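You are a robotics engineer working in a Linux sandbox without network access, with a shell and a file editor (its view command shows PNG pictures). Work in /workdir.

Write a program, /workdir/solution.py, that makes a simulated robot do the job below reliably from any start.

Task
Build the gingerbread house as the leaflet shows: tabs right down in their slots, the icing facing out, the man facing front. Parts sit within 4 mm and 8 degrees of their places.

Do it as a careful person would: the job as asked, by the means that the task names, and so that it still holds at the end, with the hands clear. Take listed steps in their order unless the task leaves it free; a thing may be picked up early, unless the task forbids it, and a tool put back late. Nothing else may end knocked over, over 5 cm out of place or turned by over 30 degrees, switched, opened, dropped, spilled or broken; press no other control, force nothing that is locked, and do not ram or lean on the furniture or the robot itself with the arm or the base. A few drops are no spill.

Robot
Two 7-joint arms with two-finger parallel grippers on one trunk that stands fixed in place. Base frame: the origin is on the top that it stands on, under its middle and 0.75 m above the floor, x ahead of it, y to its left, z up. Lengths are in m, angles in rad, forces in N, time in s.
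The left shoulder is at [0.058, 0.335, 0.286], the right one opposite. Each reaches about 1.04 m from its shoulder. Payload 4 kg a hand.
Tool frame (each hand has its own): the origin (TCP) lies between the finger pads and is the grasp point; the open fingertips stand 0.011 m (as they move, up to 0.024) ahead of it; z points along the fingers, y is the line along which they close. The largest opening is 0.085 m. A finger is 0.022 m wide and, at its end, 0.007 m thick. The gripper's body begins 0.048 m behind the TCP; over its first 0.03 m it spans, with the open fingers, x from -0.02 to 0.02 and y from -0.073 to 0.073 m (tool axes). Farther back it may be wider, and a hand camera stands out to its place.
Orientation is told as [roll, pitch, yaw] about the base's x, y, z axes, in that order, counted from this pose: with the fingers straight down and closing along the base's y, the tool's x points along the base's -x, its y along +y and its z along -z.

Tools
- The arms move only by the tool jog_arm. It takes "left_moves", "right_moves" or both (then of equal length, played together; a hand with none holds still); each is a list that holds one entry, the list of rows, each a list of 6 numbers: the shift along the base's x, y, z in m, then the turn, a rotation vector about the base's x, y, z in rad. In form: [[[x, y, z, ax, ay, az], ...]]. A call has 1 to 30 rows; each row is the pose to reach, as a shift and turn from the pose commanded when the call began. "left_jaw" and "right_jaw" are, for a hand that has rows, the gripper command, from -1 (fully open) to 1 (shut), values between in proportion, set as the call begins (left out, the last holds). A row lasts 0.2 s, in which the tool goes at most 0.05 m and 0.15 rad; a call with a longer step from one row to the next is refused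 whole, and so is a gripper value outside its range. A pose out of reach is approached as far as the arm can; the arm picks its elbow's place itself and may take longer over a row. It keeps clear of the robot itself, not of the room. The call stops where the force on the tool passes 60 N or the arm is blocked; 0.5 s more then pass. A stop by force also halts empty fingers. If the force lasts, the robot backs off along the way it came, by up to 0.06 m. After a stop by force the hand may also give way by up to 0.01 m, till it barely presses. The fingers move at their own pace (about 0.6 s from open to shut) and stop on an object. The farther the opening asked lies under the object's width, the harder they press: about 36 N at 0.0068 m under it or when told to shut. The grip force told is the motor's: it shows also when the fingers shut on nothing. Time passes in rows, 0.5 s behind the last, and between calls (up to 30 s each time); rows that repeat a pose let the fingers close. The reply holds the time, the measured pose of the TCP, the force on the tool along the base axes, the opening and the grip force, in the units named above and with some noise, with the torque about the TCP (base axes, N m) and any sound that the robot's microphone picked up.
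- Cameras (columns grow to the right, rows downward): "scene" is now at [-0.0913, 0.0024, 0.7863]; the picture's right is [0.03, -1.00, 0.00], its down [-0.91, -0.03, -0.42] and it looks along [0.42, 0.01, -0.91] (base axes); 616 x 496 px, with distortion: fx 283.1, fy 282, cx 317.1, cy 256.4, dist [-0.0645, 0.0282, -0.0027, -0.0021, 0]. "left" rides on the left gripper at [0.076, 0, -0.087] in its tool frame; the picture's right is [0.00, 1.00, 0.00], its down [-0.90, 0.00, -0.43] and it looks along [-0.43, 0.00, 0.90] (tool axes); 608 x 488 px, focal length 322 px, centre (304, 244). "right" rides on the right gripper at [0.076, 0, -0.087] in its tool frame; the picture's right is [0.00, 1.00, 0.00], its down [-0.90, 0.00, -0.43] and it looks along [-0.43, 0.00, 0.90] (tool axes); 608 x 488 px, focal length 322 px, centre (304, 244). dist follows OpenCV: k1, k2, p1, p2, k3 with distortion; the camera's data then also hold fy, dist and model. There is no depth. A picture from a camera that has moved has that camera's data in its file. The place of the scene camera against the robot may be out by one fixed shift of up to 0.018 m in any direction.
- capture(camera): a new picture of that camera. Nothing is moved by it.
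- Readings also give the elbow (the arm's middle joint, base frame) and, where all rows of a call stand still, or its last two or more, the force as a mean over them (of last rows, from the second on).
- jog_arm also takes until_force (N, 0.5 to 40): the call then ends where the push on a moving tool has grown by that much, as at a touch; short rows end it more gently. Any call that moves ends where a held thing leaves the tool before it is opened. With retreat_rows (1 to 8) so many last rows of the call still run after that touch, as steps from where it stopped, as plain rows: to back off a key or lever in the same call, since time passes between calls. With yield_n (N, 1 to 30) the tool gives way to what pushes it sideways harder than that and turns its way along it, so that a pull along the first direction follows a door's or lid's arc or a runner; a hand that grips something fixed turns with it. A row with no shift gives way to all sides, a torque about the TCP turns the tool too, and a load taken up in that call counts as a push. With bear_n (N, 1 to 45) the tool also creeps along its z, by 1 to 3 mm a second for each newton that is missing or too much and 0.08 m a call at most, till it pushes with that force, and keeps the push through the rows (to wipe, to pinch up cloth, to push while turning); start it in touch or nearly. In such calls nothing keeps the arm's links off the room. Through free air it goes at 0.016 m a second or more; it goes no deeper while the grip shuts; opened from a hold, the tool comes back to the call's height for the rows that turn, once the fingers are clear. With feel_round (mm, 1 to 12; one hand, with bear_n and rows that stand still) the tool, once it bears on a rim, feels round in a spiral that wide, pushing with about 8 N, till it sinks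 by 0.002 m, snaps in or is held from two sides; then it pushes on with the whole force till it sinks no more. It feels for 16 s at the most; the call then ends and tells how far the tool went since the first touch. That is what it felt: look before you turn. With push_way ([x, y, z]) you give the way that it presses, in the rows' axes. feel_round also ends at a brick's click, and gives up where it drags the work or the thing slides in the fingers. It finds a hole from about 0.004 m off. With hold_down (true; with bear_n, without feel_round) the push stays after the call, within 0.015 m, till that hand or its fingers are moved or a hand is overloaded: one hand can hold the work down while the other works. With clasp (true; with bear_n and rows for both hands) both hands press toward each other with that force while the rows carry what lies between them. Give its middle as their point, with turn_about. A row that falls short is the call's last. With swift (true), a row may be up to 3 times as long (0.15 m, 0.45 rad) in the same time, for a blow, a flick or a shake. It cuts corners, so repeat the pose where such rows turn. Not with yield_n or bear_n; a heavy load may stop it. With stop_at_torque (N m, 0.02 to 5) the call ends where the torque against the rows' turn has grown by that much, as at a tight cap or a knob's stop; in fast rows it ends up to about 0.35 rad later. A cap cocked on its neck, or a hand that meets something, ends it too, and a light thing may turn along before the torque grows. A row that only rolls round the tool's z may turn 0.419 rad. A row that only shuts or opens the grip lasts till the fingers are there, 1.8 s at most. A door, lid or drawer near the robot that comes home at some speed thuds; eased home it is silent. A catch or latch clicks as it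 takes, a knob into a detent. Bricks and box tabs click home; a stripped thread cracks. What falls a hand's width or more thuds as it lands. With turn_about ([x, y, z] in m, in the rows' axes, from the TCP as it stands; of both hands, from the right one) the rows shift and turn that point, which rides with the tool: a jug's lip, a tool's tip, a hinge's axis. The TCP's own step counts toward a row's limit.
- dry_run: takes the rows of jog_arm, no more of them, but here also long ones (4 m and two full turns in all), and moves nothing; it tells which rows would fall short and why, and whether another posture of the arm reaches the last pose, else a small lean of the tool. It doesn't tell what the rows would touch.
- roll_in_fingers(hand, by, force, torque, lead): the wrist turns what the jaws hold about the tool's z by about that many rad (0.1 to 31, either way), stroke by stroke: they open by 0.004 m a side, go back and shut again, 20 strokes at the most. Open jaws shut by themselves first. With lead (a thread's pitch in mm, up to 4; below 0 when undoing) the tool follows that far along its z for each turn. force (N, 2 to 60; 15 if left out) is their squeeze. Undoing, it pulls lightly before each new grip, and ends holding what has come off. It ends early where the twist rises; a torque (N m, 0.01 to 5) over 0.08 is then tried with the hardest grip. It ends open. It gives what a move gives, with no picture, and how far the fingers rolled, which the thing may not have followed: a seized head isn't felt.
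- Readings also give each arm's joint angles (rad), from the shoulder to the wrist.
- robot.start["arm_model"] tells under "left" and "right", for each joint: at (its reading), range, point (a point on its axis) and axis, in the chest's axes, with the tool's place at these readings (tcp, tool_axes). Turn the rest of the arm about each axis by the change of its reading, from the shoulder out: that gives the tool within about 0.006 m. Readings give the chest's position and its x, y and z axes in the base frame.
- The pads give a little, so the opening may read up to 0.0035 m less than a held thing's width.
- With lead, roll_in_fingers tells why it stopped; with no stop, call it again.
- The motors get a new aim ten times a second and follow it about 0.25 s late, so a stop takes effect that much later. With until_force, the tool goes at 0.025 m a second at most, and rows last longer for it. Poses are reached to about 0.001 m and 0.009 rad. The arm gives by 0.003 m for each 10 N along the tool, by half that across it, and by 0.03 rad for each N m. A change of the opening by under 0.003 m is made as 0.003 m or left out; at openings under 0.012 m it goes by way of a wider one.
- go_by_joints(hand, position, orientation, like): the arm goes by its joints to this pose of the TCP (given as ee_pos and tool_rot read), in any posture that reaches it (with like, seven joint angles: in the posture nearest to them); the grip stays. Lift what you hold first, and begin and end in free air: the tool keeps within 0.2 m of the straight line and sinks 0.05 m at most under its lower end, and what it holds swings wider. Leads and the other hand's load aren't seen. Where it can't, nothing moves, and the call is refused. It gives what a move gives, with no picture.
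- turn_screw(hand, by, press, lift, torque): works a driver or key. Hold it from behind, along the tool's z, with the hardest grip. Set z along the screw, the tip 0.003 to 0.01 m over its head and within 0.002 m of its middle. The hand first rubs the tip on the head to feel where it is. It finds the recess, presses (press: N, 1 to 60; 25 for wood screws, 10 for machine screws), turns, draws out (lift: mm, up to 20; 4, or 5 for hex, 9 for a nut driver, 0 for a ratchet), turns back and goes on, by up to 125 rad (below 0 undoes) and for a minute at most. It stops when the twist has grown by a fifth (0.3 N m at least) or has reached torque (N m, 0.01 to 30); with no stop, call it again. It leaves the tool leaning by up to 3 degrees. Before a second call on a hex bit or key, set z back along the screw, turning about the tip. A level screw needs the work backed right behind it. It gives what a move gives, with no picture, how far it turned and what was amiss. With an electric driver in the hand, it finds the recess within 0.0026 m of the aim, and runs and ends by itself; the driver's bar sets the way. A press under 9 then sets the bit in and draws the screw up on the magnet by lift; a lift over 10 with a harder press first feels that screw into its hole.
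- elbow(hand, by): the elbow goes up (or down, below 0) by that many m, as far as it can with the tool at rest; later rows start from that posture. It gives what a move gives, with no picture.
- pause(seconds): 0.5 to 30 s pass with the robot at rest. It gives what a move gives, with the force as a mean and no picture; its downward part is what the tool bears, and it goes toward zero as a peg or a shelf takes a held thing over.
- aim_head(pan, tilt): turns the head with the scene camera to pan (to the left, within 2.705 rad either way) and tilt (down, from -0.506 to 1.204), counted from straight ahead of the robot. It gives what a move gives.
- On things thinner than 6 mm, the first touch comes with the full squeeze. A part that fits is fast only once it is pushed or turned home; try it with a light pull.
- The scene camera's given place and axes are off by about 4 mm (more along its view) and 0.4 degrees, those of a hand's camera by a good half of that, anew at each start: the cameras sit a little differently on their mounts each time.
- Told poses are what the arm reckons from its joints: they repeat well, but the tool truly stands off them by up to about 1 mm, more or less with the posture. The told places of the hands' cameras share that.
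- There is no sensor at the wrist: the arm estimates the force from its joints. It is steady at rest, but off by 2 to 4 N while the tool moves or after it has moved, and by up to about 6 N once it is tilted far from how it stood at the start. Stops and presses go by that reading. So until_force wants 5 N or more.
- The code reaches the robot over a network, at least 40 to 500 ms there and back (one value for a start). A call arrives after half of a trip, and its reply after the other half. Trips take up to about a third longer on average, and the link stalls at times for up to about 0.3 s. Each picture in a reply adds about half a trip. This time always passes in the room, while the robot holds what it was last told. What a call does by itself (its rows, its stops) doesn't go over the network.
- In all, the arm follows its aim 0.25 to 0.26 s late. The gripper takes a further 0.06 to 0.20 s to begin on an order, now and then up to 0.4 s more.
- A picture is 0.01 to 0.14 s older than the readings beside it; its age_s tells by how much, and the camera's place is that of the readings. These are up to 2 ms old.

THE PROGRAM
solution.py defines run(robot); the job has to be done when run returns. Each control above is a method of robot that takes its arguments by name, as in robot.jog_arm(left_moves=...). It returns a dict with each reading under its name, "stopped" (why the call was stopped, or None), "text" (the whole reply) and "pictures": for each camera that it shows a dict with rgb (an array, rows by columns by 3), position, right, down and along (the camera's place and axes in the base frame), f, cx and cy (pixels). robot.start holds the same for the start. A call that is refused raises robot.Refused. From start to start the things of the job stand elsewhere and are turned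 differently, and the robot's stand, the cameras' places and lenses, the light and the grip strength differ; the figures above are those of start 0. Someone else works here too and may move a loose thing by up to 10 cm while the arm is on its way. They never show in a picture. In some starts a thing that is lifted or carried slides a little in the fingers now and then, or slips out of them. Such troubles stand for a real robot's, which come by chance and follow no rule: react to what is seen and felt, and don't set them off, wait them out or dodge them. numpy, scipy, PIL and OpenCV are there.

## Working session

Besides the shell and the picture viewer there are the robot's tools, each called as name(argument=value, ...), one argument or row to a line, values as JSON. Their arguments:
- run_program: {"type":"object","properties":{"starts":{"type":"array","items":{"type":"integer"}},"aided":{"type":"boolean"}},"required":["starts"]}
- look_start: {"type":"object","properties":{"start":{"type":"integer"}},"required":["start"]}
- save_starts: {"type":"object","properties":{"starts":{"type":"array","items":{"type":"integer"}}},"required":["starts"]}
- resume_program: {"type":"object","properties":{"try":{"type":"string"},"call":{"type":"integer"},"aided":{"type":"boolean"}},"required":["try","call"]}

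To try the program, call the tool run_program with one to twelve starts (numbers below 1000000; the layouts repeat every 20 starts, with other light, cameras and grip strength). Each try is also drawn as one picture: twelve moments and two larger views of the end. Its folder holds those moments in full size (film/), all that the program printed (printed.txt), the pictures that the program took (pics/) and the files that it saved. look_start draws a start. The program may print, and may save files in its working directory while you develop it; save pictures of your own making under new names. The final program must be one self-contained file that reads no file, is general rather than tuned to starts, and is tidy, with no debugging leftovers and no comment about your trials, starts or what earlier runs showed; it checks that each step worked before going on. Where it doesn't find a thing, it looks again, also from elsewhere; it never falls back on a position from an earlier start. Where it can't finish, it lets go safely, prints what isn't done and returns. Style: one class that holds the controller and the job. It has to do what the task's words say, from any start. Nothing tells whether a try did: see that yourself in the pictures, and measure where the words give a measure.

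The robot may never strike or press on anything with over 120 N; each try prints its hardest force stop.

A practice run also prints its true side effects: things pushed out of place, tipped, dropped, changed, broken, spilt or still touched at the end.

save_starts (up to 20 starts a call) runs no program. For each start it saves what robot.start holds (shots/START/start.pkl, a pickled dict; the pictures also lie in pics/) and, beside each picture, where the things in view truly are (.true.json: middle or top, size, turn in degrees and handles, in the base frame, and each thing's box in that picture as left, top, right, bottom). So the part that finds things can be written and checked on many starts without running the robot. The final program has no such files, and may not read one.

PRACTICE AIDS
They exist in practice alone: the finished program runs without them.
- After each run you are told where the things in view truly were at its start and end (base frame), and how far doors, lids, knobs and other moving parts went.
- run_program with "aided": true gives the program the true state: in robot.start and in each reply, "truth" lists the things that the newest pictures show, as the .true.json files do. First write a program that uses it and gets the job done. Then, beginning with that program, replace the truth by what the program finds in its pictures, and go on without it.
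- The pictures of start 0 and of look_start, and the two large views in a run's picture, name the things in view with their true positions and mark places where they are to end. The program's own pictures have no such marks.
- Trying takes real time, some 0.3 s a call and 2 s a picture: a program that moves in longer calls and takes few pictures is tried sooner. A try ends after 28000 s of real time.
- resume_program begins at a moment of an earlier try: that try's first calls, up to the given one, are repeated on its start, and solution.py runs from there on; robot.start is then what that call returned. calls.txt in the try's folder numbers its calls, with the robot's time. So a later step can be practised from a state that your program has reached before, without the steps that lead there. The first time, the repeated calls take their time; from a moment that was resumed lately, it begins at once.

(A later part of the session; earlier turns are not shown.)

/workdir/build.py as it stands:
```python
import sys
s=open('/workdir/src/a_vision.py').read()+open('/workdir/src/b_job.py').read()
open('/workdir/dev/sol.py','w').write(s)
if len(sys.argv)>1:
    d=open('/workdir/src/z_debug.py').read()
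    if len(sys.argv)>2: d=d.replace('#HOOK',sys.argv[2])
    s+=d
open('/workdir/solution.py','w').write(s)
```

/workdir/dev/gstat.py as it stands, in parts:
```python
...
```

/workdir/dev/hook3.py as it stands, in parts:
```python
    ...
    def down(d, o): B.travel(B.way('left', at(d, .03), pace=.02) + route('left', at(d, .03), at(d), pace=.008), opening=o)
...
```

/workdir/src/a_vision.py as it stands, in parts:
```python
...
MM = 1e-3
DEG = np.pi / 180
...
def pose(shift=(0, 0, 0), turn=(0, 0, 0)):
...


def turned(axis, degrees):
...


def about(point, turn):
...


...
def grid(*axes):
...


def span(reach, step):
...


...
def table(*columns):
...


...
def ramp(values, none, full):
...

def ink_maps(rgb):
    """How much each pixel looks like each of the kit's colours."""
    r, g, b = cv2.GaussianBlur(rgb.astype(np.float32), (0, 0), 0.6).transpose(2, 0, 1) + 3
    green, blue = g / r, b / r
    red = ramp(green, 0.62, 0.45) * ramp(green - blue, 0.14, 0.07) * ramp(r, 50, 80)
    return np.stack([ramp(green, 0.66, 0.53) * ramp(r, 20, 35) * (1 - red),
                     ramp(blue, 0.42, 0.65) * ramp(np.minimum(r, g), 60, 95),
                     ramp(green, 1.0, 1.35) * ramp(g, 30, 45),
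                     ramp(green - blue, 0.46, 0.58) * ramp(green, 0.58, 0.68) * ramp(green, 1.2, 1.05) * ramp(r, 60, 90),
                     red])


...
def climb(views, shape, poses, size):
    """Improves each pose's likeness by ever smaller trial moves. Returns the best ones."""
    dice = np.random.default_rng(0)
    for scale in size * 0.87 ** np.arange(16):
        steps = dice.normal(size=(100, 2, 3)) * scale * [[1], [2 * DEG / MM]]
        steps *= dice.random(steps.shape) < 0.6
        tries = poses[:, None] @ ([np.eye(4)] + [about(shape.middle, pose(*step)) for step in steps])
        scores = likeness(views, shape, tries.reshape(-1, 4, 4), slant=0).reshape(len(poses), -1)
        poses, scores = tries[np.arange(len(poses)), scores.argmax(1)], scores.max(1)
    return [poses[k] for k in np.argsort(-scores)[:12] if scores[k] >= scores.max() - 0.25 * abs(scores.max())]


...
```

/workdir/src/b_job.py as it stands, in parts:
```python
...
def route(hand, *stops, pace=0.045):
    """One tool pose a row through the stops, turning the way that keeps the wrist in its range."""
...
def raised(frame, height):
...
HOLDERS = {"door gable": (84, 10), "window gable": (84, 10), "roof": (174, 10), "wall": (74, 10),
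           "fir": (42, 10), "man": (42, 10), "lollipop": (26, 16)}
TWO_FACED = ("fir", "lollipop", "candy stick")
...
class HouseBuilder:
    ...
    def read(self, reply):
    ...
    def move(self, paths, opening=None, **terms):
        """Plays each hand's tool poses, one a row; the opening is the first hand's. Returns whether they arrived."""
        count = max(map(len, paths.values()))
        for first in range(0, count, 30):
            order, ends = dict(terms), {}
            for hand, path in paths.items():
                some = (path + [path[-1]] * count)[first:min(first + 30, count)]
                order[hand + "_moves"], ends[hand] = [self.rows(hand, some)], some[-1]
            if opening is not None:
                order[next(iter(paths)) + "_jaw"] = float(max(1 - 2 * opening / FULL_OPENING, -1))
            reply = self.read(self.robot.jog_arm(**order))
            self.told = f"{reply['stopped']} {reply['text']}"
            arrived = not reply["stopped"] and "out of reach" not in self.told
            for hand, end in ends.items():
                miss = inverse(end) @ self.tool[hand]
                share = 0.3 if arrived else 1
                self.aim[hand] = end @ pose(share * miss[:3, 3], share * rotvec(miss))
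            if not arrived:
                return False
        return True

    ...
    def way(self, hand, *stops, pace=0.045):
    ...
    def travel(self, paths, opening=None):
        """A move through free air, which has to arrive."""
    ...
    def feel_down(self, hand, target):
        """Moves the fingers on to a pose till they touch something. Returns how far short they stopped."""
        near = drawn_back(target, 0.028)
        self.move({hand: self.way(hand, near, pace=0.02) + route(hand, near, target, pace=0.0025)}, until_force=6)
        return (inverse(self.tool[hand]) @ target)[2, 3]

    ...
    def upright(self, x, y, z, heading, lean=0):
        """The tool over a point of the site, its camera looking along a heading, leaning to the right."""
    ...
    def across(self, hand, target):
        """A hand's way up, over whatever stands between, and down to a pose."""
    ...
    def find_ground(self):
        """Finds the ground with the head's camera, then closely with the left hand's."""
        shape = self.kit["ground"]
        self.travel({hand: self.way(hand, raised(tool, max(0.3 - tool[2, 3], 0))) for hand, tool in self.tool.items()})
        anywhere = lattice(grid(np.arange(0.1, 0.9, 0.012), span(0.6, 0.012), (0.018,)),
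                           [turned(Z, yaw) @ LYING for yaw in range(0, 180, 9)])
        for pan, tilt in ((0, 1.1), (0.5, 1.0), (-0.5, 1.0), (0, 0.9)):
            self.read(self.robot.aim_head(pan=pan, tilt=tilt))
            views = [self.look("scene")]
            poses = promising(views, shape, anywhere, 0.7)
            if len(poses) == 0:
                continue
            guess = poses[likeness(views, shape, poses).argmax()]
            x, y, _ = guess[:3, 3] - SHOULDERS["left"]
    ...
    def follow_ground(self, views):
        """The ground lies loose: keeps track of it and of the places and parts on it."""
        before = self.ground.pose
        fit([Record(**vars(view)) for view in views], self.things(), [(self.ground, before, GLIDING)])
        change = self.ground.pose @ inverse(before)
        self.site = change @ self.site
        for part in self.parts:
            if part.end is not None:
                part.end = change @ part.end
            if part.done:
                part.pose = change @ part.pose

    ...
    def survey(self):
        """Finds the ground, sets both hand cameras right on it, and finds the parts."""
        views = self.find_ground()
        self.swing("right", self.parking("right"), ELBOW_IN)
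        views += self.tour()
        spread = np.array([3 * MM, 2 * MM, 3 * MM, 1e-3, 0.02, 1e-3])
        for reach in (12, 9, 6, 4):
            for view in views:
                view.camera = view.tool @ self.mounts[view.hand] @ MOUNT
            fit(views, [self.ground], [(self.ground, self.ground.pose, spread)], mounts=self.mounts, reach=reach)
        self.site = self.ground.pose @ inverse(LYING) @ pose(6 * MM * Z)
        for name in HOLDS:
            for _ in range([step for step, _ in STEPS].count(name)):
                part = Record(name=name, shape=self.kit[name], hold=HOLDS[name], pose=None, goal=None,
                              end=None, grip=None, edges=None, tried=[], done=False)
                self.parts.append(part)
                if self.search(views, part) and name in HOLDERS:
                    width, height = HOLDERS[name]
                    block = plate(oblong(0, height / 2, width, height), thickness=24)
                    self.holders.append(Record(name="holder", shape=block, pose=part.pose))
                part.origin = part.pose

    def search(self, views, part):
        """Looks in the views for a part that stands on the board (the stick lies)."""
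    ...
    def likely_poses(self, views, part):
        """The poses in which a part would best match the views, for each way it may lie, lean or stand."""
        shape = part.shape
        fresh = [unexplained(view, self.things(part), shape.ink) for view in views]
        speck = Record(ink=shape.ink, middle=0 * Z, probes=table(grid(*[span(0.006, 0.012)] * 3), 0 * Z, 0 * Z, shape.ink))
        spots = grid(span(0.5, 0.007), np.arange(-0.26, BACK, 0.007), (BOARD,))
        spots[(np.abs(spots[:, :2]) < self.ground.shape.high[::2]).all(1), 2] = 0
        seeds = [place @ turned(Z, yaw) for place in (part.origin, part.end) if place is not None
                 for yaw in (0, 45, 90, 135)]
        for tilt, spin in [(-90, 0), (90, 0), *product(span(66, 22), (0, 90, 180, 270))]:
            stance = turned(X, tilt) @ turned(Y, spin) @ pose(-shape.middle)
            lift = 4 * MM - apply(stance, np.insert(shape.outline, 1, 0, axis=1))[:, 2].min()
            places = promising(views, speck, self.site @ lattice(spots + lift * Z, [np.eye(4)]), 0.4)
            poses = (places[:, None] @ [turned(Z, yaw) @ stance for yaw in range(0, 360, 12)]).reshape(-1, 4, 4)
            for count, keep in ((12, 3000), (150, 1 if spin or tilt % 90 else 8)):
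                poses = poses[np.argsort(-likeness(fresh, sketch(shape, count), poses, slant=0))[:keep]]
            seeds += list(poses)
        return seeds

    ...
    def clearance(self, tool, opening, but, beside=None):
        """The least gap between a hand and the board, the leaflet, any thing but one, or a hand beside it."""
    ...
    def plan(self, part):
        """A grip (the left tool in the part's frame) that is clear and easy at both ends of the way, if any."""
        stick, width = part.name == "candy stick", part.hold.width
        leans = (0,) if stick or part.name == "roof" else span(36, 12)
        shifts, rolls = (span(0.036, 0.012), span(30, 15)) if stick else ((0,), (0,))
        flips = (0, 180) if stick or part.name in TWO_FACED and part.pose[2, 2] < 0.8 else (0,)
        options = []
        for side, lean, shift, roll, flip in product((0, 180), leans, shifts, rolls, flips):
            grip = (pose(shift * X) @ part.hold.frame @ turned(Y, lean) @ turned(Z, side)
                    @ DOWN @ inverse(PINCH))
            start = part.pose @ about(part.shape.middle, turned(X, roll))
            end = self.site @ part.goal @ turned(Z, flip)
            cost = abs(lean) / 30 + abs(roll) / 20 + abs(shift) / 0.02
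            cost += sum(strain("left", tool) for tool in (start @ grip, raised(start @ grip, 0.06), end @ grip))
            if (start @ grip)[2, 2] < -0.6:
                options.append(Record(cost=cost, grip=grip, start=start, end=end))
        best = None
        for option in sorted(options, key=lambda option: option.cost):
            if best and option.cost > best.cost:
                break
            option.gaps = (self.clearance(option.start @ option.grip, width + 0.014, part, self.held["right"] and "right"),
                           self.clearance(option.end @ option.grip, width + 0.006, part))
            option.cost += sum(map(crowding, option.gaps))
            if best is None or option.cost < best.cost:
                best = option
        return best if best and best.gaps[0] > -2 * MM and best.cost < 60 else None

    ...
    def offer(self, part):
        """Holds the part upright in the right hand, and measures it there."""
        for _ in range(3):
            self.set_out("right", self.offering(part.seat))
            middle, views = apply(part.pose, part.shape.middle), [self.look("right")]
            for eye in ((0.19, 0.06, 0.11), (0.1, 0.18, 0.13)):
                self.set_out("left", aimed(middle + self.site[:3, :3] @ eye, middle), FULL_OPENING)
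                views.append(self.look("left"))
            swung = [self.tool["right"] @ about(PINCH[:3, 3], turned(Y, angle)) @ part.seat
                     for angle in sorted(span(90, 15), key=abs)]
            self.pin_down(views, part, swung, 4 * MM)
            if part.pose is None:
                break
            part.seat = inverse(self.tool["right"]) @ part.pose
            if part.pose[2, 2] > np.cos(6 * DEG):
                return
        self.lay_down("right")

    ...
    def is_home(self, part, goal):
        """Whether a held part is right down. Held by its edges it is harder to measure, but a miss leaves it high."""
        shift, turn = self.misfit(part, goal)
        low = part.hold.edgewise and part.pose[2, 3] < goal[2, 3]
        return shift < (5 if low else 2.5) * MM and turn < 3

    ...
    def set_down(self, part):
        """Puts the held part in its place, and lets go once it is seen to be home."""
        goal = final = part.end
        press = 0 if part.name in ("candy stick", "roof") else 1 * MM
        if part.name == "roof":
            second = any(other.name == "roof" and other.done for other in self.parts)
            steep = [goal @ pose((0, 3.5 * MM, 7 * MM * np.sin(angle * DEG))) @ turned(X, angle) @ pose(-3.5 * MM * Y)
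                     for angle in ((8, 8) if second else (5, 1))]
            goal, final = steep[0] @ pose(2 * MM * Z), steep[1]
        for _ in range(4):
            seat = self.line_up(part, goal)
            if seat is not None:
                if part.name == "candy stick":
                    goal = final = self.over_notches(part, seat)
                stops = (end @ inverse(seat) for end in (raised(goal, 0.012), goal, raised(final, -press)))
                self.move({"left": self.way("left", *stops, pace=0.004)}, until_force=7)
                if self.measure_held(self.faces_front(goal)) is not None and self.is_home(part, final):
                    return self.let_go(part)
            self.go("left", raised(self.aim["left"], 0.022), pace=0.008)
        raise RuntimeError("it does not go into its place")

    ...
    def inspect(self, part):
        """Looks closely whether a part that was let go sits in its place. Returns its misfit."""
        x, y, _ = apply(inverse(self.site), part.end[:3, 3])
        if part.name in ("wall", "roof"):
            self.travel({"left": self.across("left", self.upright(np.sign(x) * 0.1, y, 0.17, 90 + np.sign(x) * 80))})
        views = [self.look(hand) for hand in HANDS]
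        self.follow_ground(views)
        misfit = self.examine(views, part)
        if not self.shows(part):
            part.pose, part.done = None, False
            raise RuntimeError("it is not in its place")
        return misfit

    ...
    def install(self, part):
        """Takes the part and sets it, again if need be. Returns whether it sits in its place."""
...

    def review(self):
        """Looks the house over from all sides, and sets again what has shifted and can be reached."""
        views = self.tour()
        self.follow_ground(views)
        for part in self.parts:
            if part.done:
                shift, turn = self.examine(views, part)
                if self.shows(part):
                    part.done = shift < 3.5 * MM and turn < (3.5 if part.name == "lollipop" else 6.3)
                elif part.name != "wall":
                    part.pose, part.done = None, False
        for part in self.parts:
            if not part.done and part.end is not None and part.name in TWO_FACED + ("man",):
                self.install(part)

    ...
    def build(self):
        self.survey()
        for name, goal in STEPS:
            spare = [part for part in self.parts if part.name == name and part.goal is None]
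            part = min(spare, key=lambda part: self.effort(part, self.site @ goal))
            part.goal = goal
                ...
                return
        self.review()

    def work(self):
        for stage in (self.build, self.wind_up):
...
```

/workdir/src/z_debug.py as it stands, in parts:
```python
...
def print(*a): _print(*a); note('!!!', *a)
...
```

View /workdir/runs/037_start229/film.png

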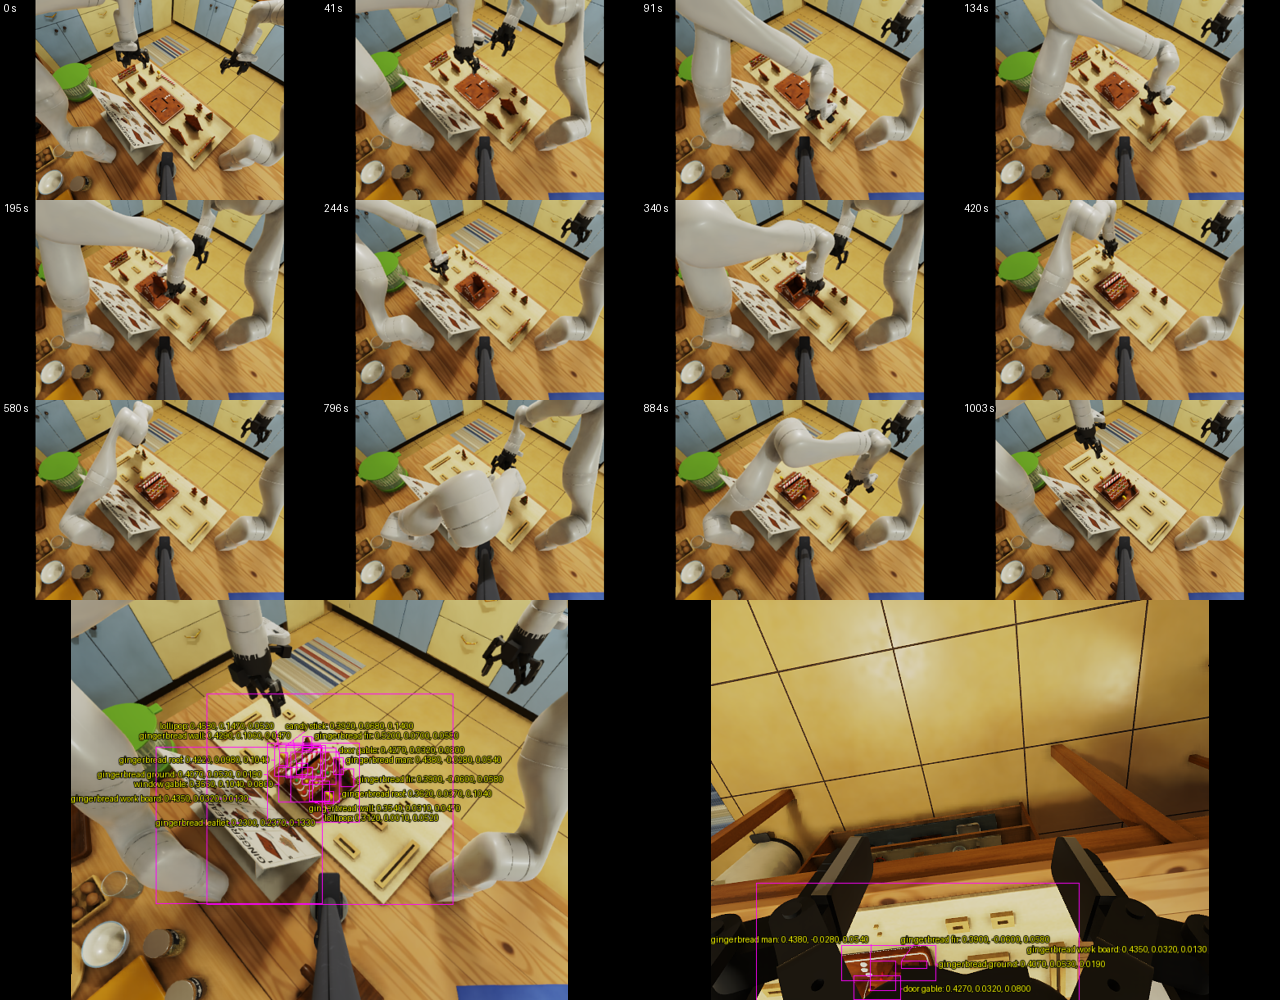

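```bash
cd /workdir; for r in "023*" "03[56]*"; do echo "== $r"; python3 dev/gstat.py "$r" 2>&1 | grep -A5 -E "^(gable|wall)" | grep -vE "^(lolli|man|roof|stick|fir)" | cut -c1-200; done; echo; grep -hE "^GRIP (window|door|wall)" runs/037_start{220,224,226,229,231}/detail.txt | cut -c1-160; echo; awk '/===== lollipop/{f=1} f' runs/037_start225/detail.txt | grep -E "^(=====|INSPECT|GRIP|REVIEW lolli)" | cut -c1-140
```

```text
== 023*
gable face       n= 24 tries/n=3.8 hard=0 force 3.1 3.4 3.7 4.5 5.2 5.3 5.4 | width 7.4 7.4 7.6 7.6 7.7 7.7 8.1
       023_start177 [(9.2, 19.6)]
wall face        n= 24 tries/n=5.3 hard=0 force 2.7 3.1 3.6 4.6 4.7 5.0 5.4 | width 7.4 7.4 7.6 7.6 7.7 8.0 8.0
== 03[56]*
gable face       n= 32 tries/n=4.5 hard=1 force 3.9 4.2 4.8 5.2 5.3 5.8 25.6 | width 7.2 7.5 7.6 7.6 7.7 7.7 7.7
       035_start214 [(7.2, 25.6)]
--
wall face        n= 32 tries/n=6.1 hard=0 force 3.1 3.1 4.0 4.5 4.8 5.1 5.3 | width 7.5 7.5 7.6 7.6 7.7 8.0 8.1

GRIP window gable left 8.1/1.5 8.1/0.9 8.1/0.4 8.1/0.0 7.6/5.1
GRIP door gable left 8.1/2.2 8.1/1.2 8.1/0.5 8.1/0.1 7.6/5.0
GRIP wall left 8.1/2.2 8.1/1.7 8.1/0.7 8.1/0.7 8.1/0.3 8.1/0.1 7.6/4.6
GRIP wall left 7.6/2.9 8.1/1.5 8.1/1.5 8.1/0.5 8.1/0.3 8.1/0.1 7.6/4.2
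GRIP window gable left 8.1/3.0 8.1/1.7 8.1/0.1 7.7/3.8
GRIP door gable left 8.1/1.2 8.1/0.7 7.7/4.1
GRIP wall left 8.1/1.3 8.1/0.9 8.1/0.0 7.7/3.6
GRIP wall left 8.1/0.7 8.1/0.6 8.1/0.1 7.7/3.5
GRIP window gable left 7.9/2.4 7.9/1.1 7.9/0.3 7.9/0.1 7.6/4.4
GRIP door gable left 7.9/1.2 7.9/0.9 7.9/0.6 7.9/0.1 7.6/3.5
GRIP wall left 7.9/1.9 7.9/0.8 7.9/0.6 7.9/0.0 7.6/3.9
GRIP wall left 7.9/1.6 7.9/1.4 7.9/0.0 7.9/0.1 7.6/3.8
GRIP window gable left 7.2/20.0
GRIP door gable left 8.1/1.3 8.1/1.0 8.1/0.7 8.1/0.0 7.5/4.7
GRIP wall left 8.1/2.1 8.1/1.0 8.1/0.4 8.1/0.1 8.1/0.1 8.1/0.0 7.5/4.0
GRIP wall left 8.1/2.2 8.1/1.1 8.1/1.2 8.1/0.3 8.1/0.1 8.1/0.1 7.5/4.1
GRIP window gable left 6.9/26.0
GRIP door gable left 7.6/5.8
GRIP wall left 7.9/2.7 7.9/1.7 7.9/1.1 7.9/0.6 7.9/0.2 7.9/0.0 7.6/5.7
GRIP wall left 7.9/3.1

===== lollipop call 174
GRIP lollipop left 9.9/2.2
INSPECT lollipop 3.2 5.6 m 0.79/118
GRIP lollipop left 9.9/1.4
INSPECT lollipop 2.9 5.0 m 0.82/120
GRIP lollipop left 9.9/0.8 9.9/1.2
INSPECT lollipop 3.1 5.2 m 0.81/118
GRIP lollipop left 9.9/0.5 9.9/0.1 9.9/0.1 9.9/0.1 9.9/0.0 9.9/0.1 9.6/4.5
INSPECT lollipop 3.2 5.4 m 0.65/102
GRIP lollipop left 9.6/3.0
INSPECT lollipop 2.5 4.2 m 0.86/119
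GRIP lollipop left 9.9/1.6
INSPECT lollipop 3.2 5.5 m 0.69/103
GRIP lollipop left 9.9/1.4
INSPECT lollipop 1.5 2.4 m 0.73/118
GRIP lollipop left 9.9/0.0 9.9/0.5 9.9/0.2 9.9/0.1 9.9/0.0 9.9/0.1 9.9/0.0 9.6/4.3
INSPECT lollipop 2.8 5.0 m 0.78/131
GRIP lollipop left 9.6/3.0
INSPECT lollipop 1.9 3.4 m 0.74/123
GRIP lollipop left 9.9/1.4
INSPECT lollipop 2.9 5.2 m 0.80/133
GRIP lollipop left 9.9/0.6 9.9/1.5
INSPECT lollipop 1.3 1.9 m 0.79/119
===== lollipop call 317
GRIP lollipop left 9.9/0.7 9.9/0.2 9.9/0.1 9.9/0.0 9.6/4.5
INSPECT lollipop 0.5 0.3 m 0.79/113
===== man call 348
GRIP man left 43.7/1.1 43.1/1.9
INSPECT man 0.7 0.7 m 0.57/186
===== fir call 369
GRIP fir left 8.1/0.1 7.7/3.8
INSPECT fir 0.7 1.1 m 0.60/269
===== fir call 387
GRIP fir left 8.1/2.2 8.1/1.1 8.1/0.5 8.1/0.2 8.1/0.0 8.1/0.0 7.7/4.5
INSPECT fir 0.3 1.2 m 0.56/246
REVIEW lollipop 3.3 8.9 m 0.61/356 TRUE? []
REVIEW lollipop 0.6 0.5 m 0.62/311 TRUE? []
===== lollipop call 431
INSPECT lollipop 3.5 8.5 m 0.75/107
GRIP lollipop left 9.6/3.7
INSPECT lollipop 3.2 5.6 m 0.82/127
GRIP lollipop left 9.6/2.9
INSPECT lollipop 2.6 4.5 m 0.81/128
GRIP lollipop left 9.9/1.5
INSPECT lollipop 3.1 5.4 m 0.72/102
GRIP lollipop left 9.9/1.7
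INSPECT lollipop 1.2 1.8 m 0.82/130
GRIP lollipop left 9.9/0.0 9.3/15.4
INSPECT lollipop 0.6 0.9 m 0.78/120
```

```bash
cd /workdir; python3 - <<'EOF'
import glob,re,collections
n=collections.Counter(); hard=collections.defaultdict(list)
for f in sorted(glob.glob('runs/0*/detail.txt')):
    run=int(f[5:8])
    if run<19: continue
    first=True; L=open(f).read().split('\n')
    for i,l in enumerate(L):
        m=re.match(r'GRIP (.*) (left|right) (.*)',l)
        if not m: continue
        t=[tuple(map(float,x.split('/'))) for x in m[3].split()]
        if not t or t[0][0]>9 or m[1] not in('window gable','door gable','wall','fir','roof'): first=False; continue
        for k,(w,F) in enumerate(t):
            key=(m[1],'first of run' if first and k==0 else 'first' if k==0 else 'later')
            n[key]+=1
            if F>10: hard[key].append((f[5:17],k,w,F))
        first=False
for k in sorted(n): print(k,n[k],hard[k])
EOF
grep -B6 "^GRIP window" runs/037_start{229,231,220,230}/detail.txt | sed 's/ jL.*//' | grep -E "jog|GRIP" | cut -c1-170 | grep -vE "w 0.01[12]" 
```

```text
('door gable', 'first') 83 []
('door gable', 'first of run') 3 []
('door gable', 'later') 321 [('019_start132', 2, 7.6, 14.3)]
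('fir', 'first') 145 [('019_start128', 0, 6.9, 28.3), ('019_start131', 0, 6.7, 25.6), ('019_start132', 0, 7.6, 14.4), ('020_start140', 0, 6.5, 25.0), ('020_start143', 0, 7.1, 23.9), ('020_start144', 0, 7.1, 23.0), ('021_start153', 0, 6.8, 20.7), ('024_start186', 0, 7.6, 15.3), ('026_start190', 0, 7.1, 19.4), ('026_start194', 0, 7.3, 21.2), ('026_start199', 0, 7.7, 14.6), ('035_start215', 0, 6.3, 21.6)]
('fir', 'later') 246 [('019_start134', 4, 7.1, 25.1), ('020_start136', 2, 7.2, 19.0), ('020_start146', 2, 7.3, 21.6), ('021_start154', 1, 7.6, 23.5), ('023_start173', 1, 7.2, 20.3), ('023_start174', 1, 7.2, 22.4), ('023_start175', 1, 7.2, 22.1), ('023_start176', 1, 7.7, 15.1), ('023_start177', 3, 7.2, 24.9), ('024_start181', 1, 7.7, 13.7), ('024_start182', 2, 7.6, 19.5), ('024_start183', 1, 7.2, 25.4), ('024_start185', 3, 6.6, 23.1), ('024_start188', 3, 6.8, 22.9), ('026_start190', 2, 7.1, 21.0)]
('roof', 'first') 168 [('019_start133', 0, 6.0, 33.6), ('021_start155', 0, 6.4, 19.0)]
('roof', 'first of run') 6 []
('roof', 'later') 244 []
('wall', 'first') 180 [('026_start190', 0, 7.7, 20.1), ('026_start192', 0, 7.7, 13.5), ('026_start199', 0, 7.3, 15.7)]
('wall', 'later') 714 [('020_start141', 3, 7.1, 18.5), ('024_start182', 1, 7.6, 18.6), ('024_start185', 3, 6.6, 23.1)]
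('window gable', 'first') 3 []
('window gable', 'first of run') 91 [('024_start186', 0, 7.6, 14.1), ('035_start214', 0, 7.2, 25.6), ('037_start229', 0, 7.2, 20.0), ('037_start231', 0, 6.9, 26.0)]
('window gable', 'later') 180 []
runs/037_start229/detail.txt-23 84.8 jog 26 l [-239.6   89.9  162.9] F [0.5, -0.2, 0.5] w 0.018 0.0 
runs/037_start229/detail.txt-25 89.8 jog 14 lU [-239.    90.7  108.4] F [-0.4, 0.7, -0.9] w 0.018 0.0 
runs/037_start229/detail.txt-26 91.2 jog 2 l [-239.    90.6  108.5] F [-0.2, 0.6, -0.7] w 0.0072 20.0 
runs/037_start229/detail.txt:GRIP window gable left 7.2/20.0
runs/037_start231/detail.txt-23 76.6 jog 26 l [-239.3   89.6  163.1] F [0.4, -1.3, 0.3] w 0.0182 0.0 
runs/037_start231/detail.txt-25 81.0 jog 14 lU [-239.4   90.7  108.1] F [0.5, -1.5, 0.7] w 0.0182 0.1 
runs/037_start231/detail.txt-26 83.0 jog 2 l [-239.3   90.8  108.1] F [0.4, -1.4, 0.9] w 0.0069 26.0 
runs/037_start231/detail.txt:GRIP window gable left 6.9/26.0
runs/037_start220/detail.txt-30 82.7 jog 2 l [-239.9   90.4  108.3] F [0.2, 0.9, -0.5] w 0.0081 0.4 
runs/037_start220/detail.txt-32 84.9 jog 2 l [-239.9   90.5  108.2] F [0.1, 1.0, -0.5] w 0.0081 0.0 
runs/037_start220/detail.txt-34 87.3 jog 2 l [-240.    90.5  108.8] F [-0.8, 1.4, -1.5] w 0.0076 5.1 
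runs/037_start220/detail.txt:GRIP window gable left 8.1/1.5 8.1/0.9 8.1/0.4 8.1/0.0 7.6/5.1
runs/037_start230/detail.txt-30 86.5 jog 2 l [-240.4   90.   108.9] F [-0.2, 1.0, -0.2] w 0.0081 0.1 
runs/037_start230/detail.txt-32 89.0 jog 2 l [-239.7   89.4  109.1] F [-0.1, 0.4, -0.8] w 0.0081 0.0 
runs/037_start230/detail.txt-34 91.6 jog 2 l [-239.7   89.4  109.1] F [0.0, 0.4, -0.9] w 0.0075 4.4 
runs/037_start230/detail.txt:GRIP window gable left 8.1/1.8 8.1/0.4 8.1/0.1 8.1/0.0 7.5/4.4
```

```bash
cd /workdir; python3 - <<'EOF'
p='src/b_job.py'; s=open(p).read()
def rep(a,b):
    global s
    assert s.count(a)==1,(a,s.count(a)); s=s.replace(a,b)
rep('''    def review(self):
        """Looks the house over from all sides, and sets again what has shifted and can be reached."""
''','''    def review(self):
        """Looks the house over from all sides. Returns the parts that have shifted and can still be reached."""
''')
rep('''        for part in self.parts:
            if not part.done and part.end is not None and part.name in TWO_FACED + ("man",):
                self.install(part)
''','''        return [part for part in self.parts if not part.done and part.name in TWO_FACED + ("man",)]
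''')
rep('''                return
        self.review()
''','''                return
        for _ in range(3):
            shifted = self.review()
            if not shifted or not all(map(self.install, shifted)):
                return
''')
rep('''        """Plays each hand's tool poses, one a row; the opening is the first hand's. Returns whether they arrived."""
''','''        """Plays each hand's poses, one a row; the opening is the first hand's. Returns whether they arrived."""
''')
rep('''        self.move({hand: self.way(hand, near, pace=0.02) + route(hand, near, target, pace=0.0025)}, until_force=6)
''','''        path = self.way(hand, near, pace=0.02) + route(hand, near, target, pace=0.0025)
        self.move({hand: path}, until_force=6)
''')
rep('''        self.travel({hand: self.way(hand, raised(tool, max(0.3 - tool[2, 3], 0))) for hand, tool in self.tool.items()})
''','''        self.travel({hand: self.way(hand, raised(tool, max(0.3 - tool[2, 3], 0)))
                     for hand, tool in self.tool.items()})
''')
rep('''                if self.search(views, part) and name in HOLDERS:''','''                if self.search(views, part) and name in HOLDERS:''')
rep('''        speck = Record(ink=shape.ink, middle=0 * Z, probes=table(grid(*[span(0.006, 0.012)] * 3), 0 * Z, 0 * Z, shape.ink))
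''','''        speck = Record(ink=shape.ink, middle=0 * Z, probes=table(np.zeros((1, 3)), 0 * Z, 0 * Z, shape.ink))
''')
rep('''            option.gaps = (self.clearance(option.start @ option.grip, width + 0.014, part, self.held["right"] and "right"),
''','''            option.gaps = (self.clearance(option.start @ option.grip, width + 0.014, part, beside),
''')
rep('''        best = None
        for option in sorted(''','''        best, beside = None, "right" if self.held["right"] else None
        for option in sorted(''')
rep('''        """Whether a held part is right down. Held by its edges it is harder to measure, but a miss leaves it high."""
''','''        """Whether a held part is right down. Held edgewise it is harder to measure, but a miss leaves it high."""
''')
rep('''            steep = [goal @ pose((0, 3.5 * MM, 7 * MM * np.sin(angle * DEG))) @ turned(X, angle) @ pose(-3.5 * MM * Y)
                     for angle in ((8, 8) if second else (5, 1))]
''','''            steep = [goal @ pose(7 * MM * np.sin(angle * DEG) * Z) @ about(3.5 * MM * Y, turned(X, angle))
                     for angle in ((8, 8) if second else (5, 1))]
''')
rep('''            self.travel({"left": self.across("left", self.upright(np.sign(x) * 0.1, y, 0.17, 90 + np.sign(x) * 80))})
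''','''            side = np.sign(x)
            self.travel({"left": self.across("left", self.upright(side * 0.1, y, 0.17, 90 + side * 80))})
''')
open(p,'w').write(s)
p='src/a_vision.py'; s=open(p).read()
rep('''    return np.stack([ramp(green, 0.66, 0.53) * ramp(r, 20, 35) * (1 - red),
                     ramp(blue, 0.42, 0.65) * ramp(np.minimum(r, g), 60, 95),
                     ramp(green, 1.0, 1.35) * ramp(g, 30, 45),
                     ramp(green - blue, 0.46, 0.58) * ramp(green, 0.58, 0.68) * ramp(green, 1.2, 1.05) * ramp(r, 60, 90),
                     red])
''','''    ginger = ramp(green, 0.66, 0.53) * ramp(r, 20, 35) * (1 - red)
    pale = ramp(blue, 0.42, 0.65) * ramp(np.minimum(r, g), 60, 95)
    yellow = ramp(green - blue, 0.46, 0.58) * ramp(green, 0.58, 0.68) * ramp(green, 1.2, 1.05) * ramp(r, 60, 90)
    return np.stack([ginger, pale, ramp(green, 1.0, 1.35) * ramp(g, 30, 45), yellow, red])
''')
open(p,'w').write(s)
EOF
python3 build.py; python3 - <<'EOF'
import sys; sys.path.insert(0,'/workdir')
import ast, collections, builtins, re
src=open('/workdir/solution.py').read(); t=ast.parse(src)
from solution import *
print('span check', span(0.006,0.012))
a=8
A=pose((0,3.5*MM,7*MM*np.sin(a*DEG)))@turned(X,a)@pose(-3.5*MM*Y); B=pose(7*MM*np.sin(a*DEG)*Z)@about(3.5*MM*Y,turned(X,a)); print('roof same',np.allclose(A,B))
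loads=collections.Counter(n.id for n in ast.walk(t) if isinstance(n,ast.Name) and isinstance(n.ctx,ast.Load))
attrs=collections.Counter(n.attr for n in ast.walk(t) if isinstance(n,ast.Attribute) and isinstance(n.ctx,ast.Load))
for n in t.body:
    if isinstance(n,ast.FunctionDef) and not loads[n.name]: print('unused func',n.name)
    if isinstance(n,ast.Assign):
        for x in ast.walk(n.targets[0]):
            if isinstance(x,ast.Name) and not loads[x.id]: print('unused const',x.id)
    if isinstance(n,ast.ClassDef):
        for m in n.body:
            if isinstance(m,ast.FunctionDef) and not attrs[m.name]: print('unused method',m.name)
for f in ast.walk(t):
    if isinstance(f,ast.FunctionDef):
        st={n.id for n in ast.walk(f) if isinstance(n,ast.Name) and isinstance(n.ctx,ast.Store)}|{a.arg for a in f.args.args}
        ld={n.id for n in ast.walk(f) if isinstance(n,ast.Name) and isinstance(n.ctx,ast.Load)}
        if st-ld-{'_','self'}: print(f.name,'unused',st-ld-{'_','self'})
import solution
for f in ast.walk(t):
    if isinstance(f,ast.FunctionDef) and f.col_offset<=4:
        st={n.id for n in ast.walk(f) if isinstance(n,ast.Name) and isinstance(n.ctx,ast.Store)}|{a.arg for a in ast.walk(f) if isinstance(a,ast.arg)}|{n.name for n in ast.walk(f) if isinstance(n,(ast.FunctionDef,ast.ExceptHandler))}
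        und={n.id for n in ast.walk(f) if isinstance(n,ast.Name) and isinstance(n.ctx,ast.Load)}-st-set(vars(solution))-set(vars(builtins))
        if und: print(f.name,'UNDEFINED',und)
print('lines',src.count('\n'),'max len',max(map(len,src.split('\n'))),'classes',sum(isinstance(n,ast.ClassDef) for n in ast.walk(t)))
print(re.findall(r'open\(|pickle|truth|debug|trial\w*|start\d|run \d+|#HOOK',src))
EOF
```

```text
span check [0.]
roof same True
unused method __init__
unused func run
lines 1569 max len 114 classes 1
['trial']
```

```bash
cd /workdir; sed -i 's/by ever smaller trial moves/by ever smaller random moves/' src/a_vision.py; python3 build.py; cp solution.py dev/solution_038.py; md5sum solution.py; tail -45 solution.py
```

```text
0873933eb63c664a7128d6ec2ea18756  solution.py

    def wind_up(self):
        """Puts down whatever a hand still holds, and takes both hands clear."""
        for hand, part in self.held.items():
            if part and part.edges:
                self.lay_down(hand)
        part = self.held["left"]
        if part:
            target = (part.end if part.origin is None else part.origin) @ inverse(part.seat)
            self.park("right")
            self.move({"left": self.across("left", raised(target, 0.03))})
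            self.feel_down("left", target)
            self.let_go(part)
        self.set_out("left", self.upright(0.1, 0.05, 0.28, 90))

    def build(self):
        self.survey()
        for name, goal in STEPS:
            spare = [part for part in self.parts if part.name == name and part.goal is None]
            part = min(spare, key=lambda part: self.effort(part, self.site @ goal))
            part.goal = goal
            if not self.install(part):
                return
        for _ in range(3):
            shifted = self.review()
            if not shifted or not all(map(self.install, shifted)):
                return

    def work(self):
        for stage in (self.build, self.wind_up):
            try:
                stage()
            except (RuntimeError, self.robot.Refused) as trouble:
                print(trouble)
            if self.site is None:
                break
        missing = [name for name, _ in STEPS]
        for part in self.parts:
            if part.done:
                missing.remove(part.name)
        print("Not done: " + ", ".join(missing) if missing else "The house is built.")


def run(robot):
    HouseBuilder(robot).work()
```

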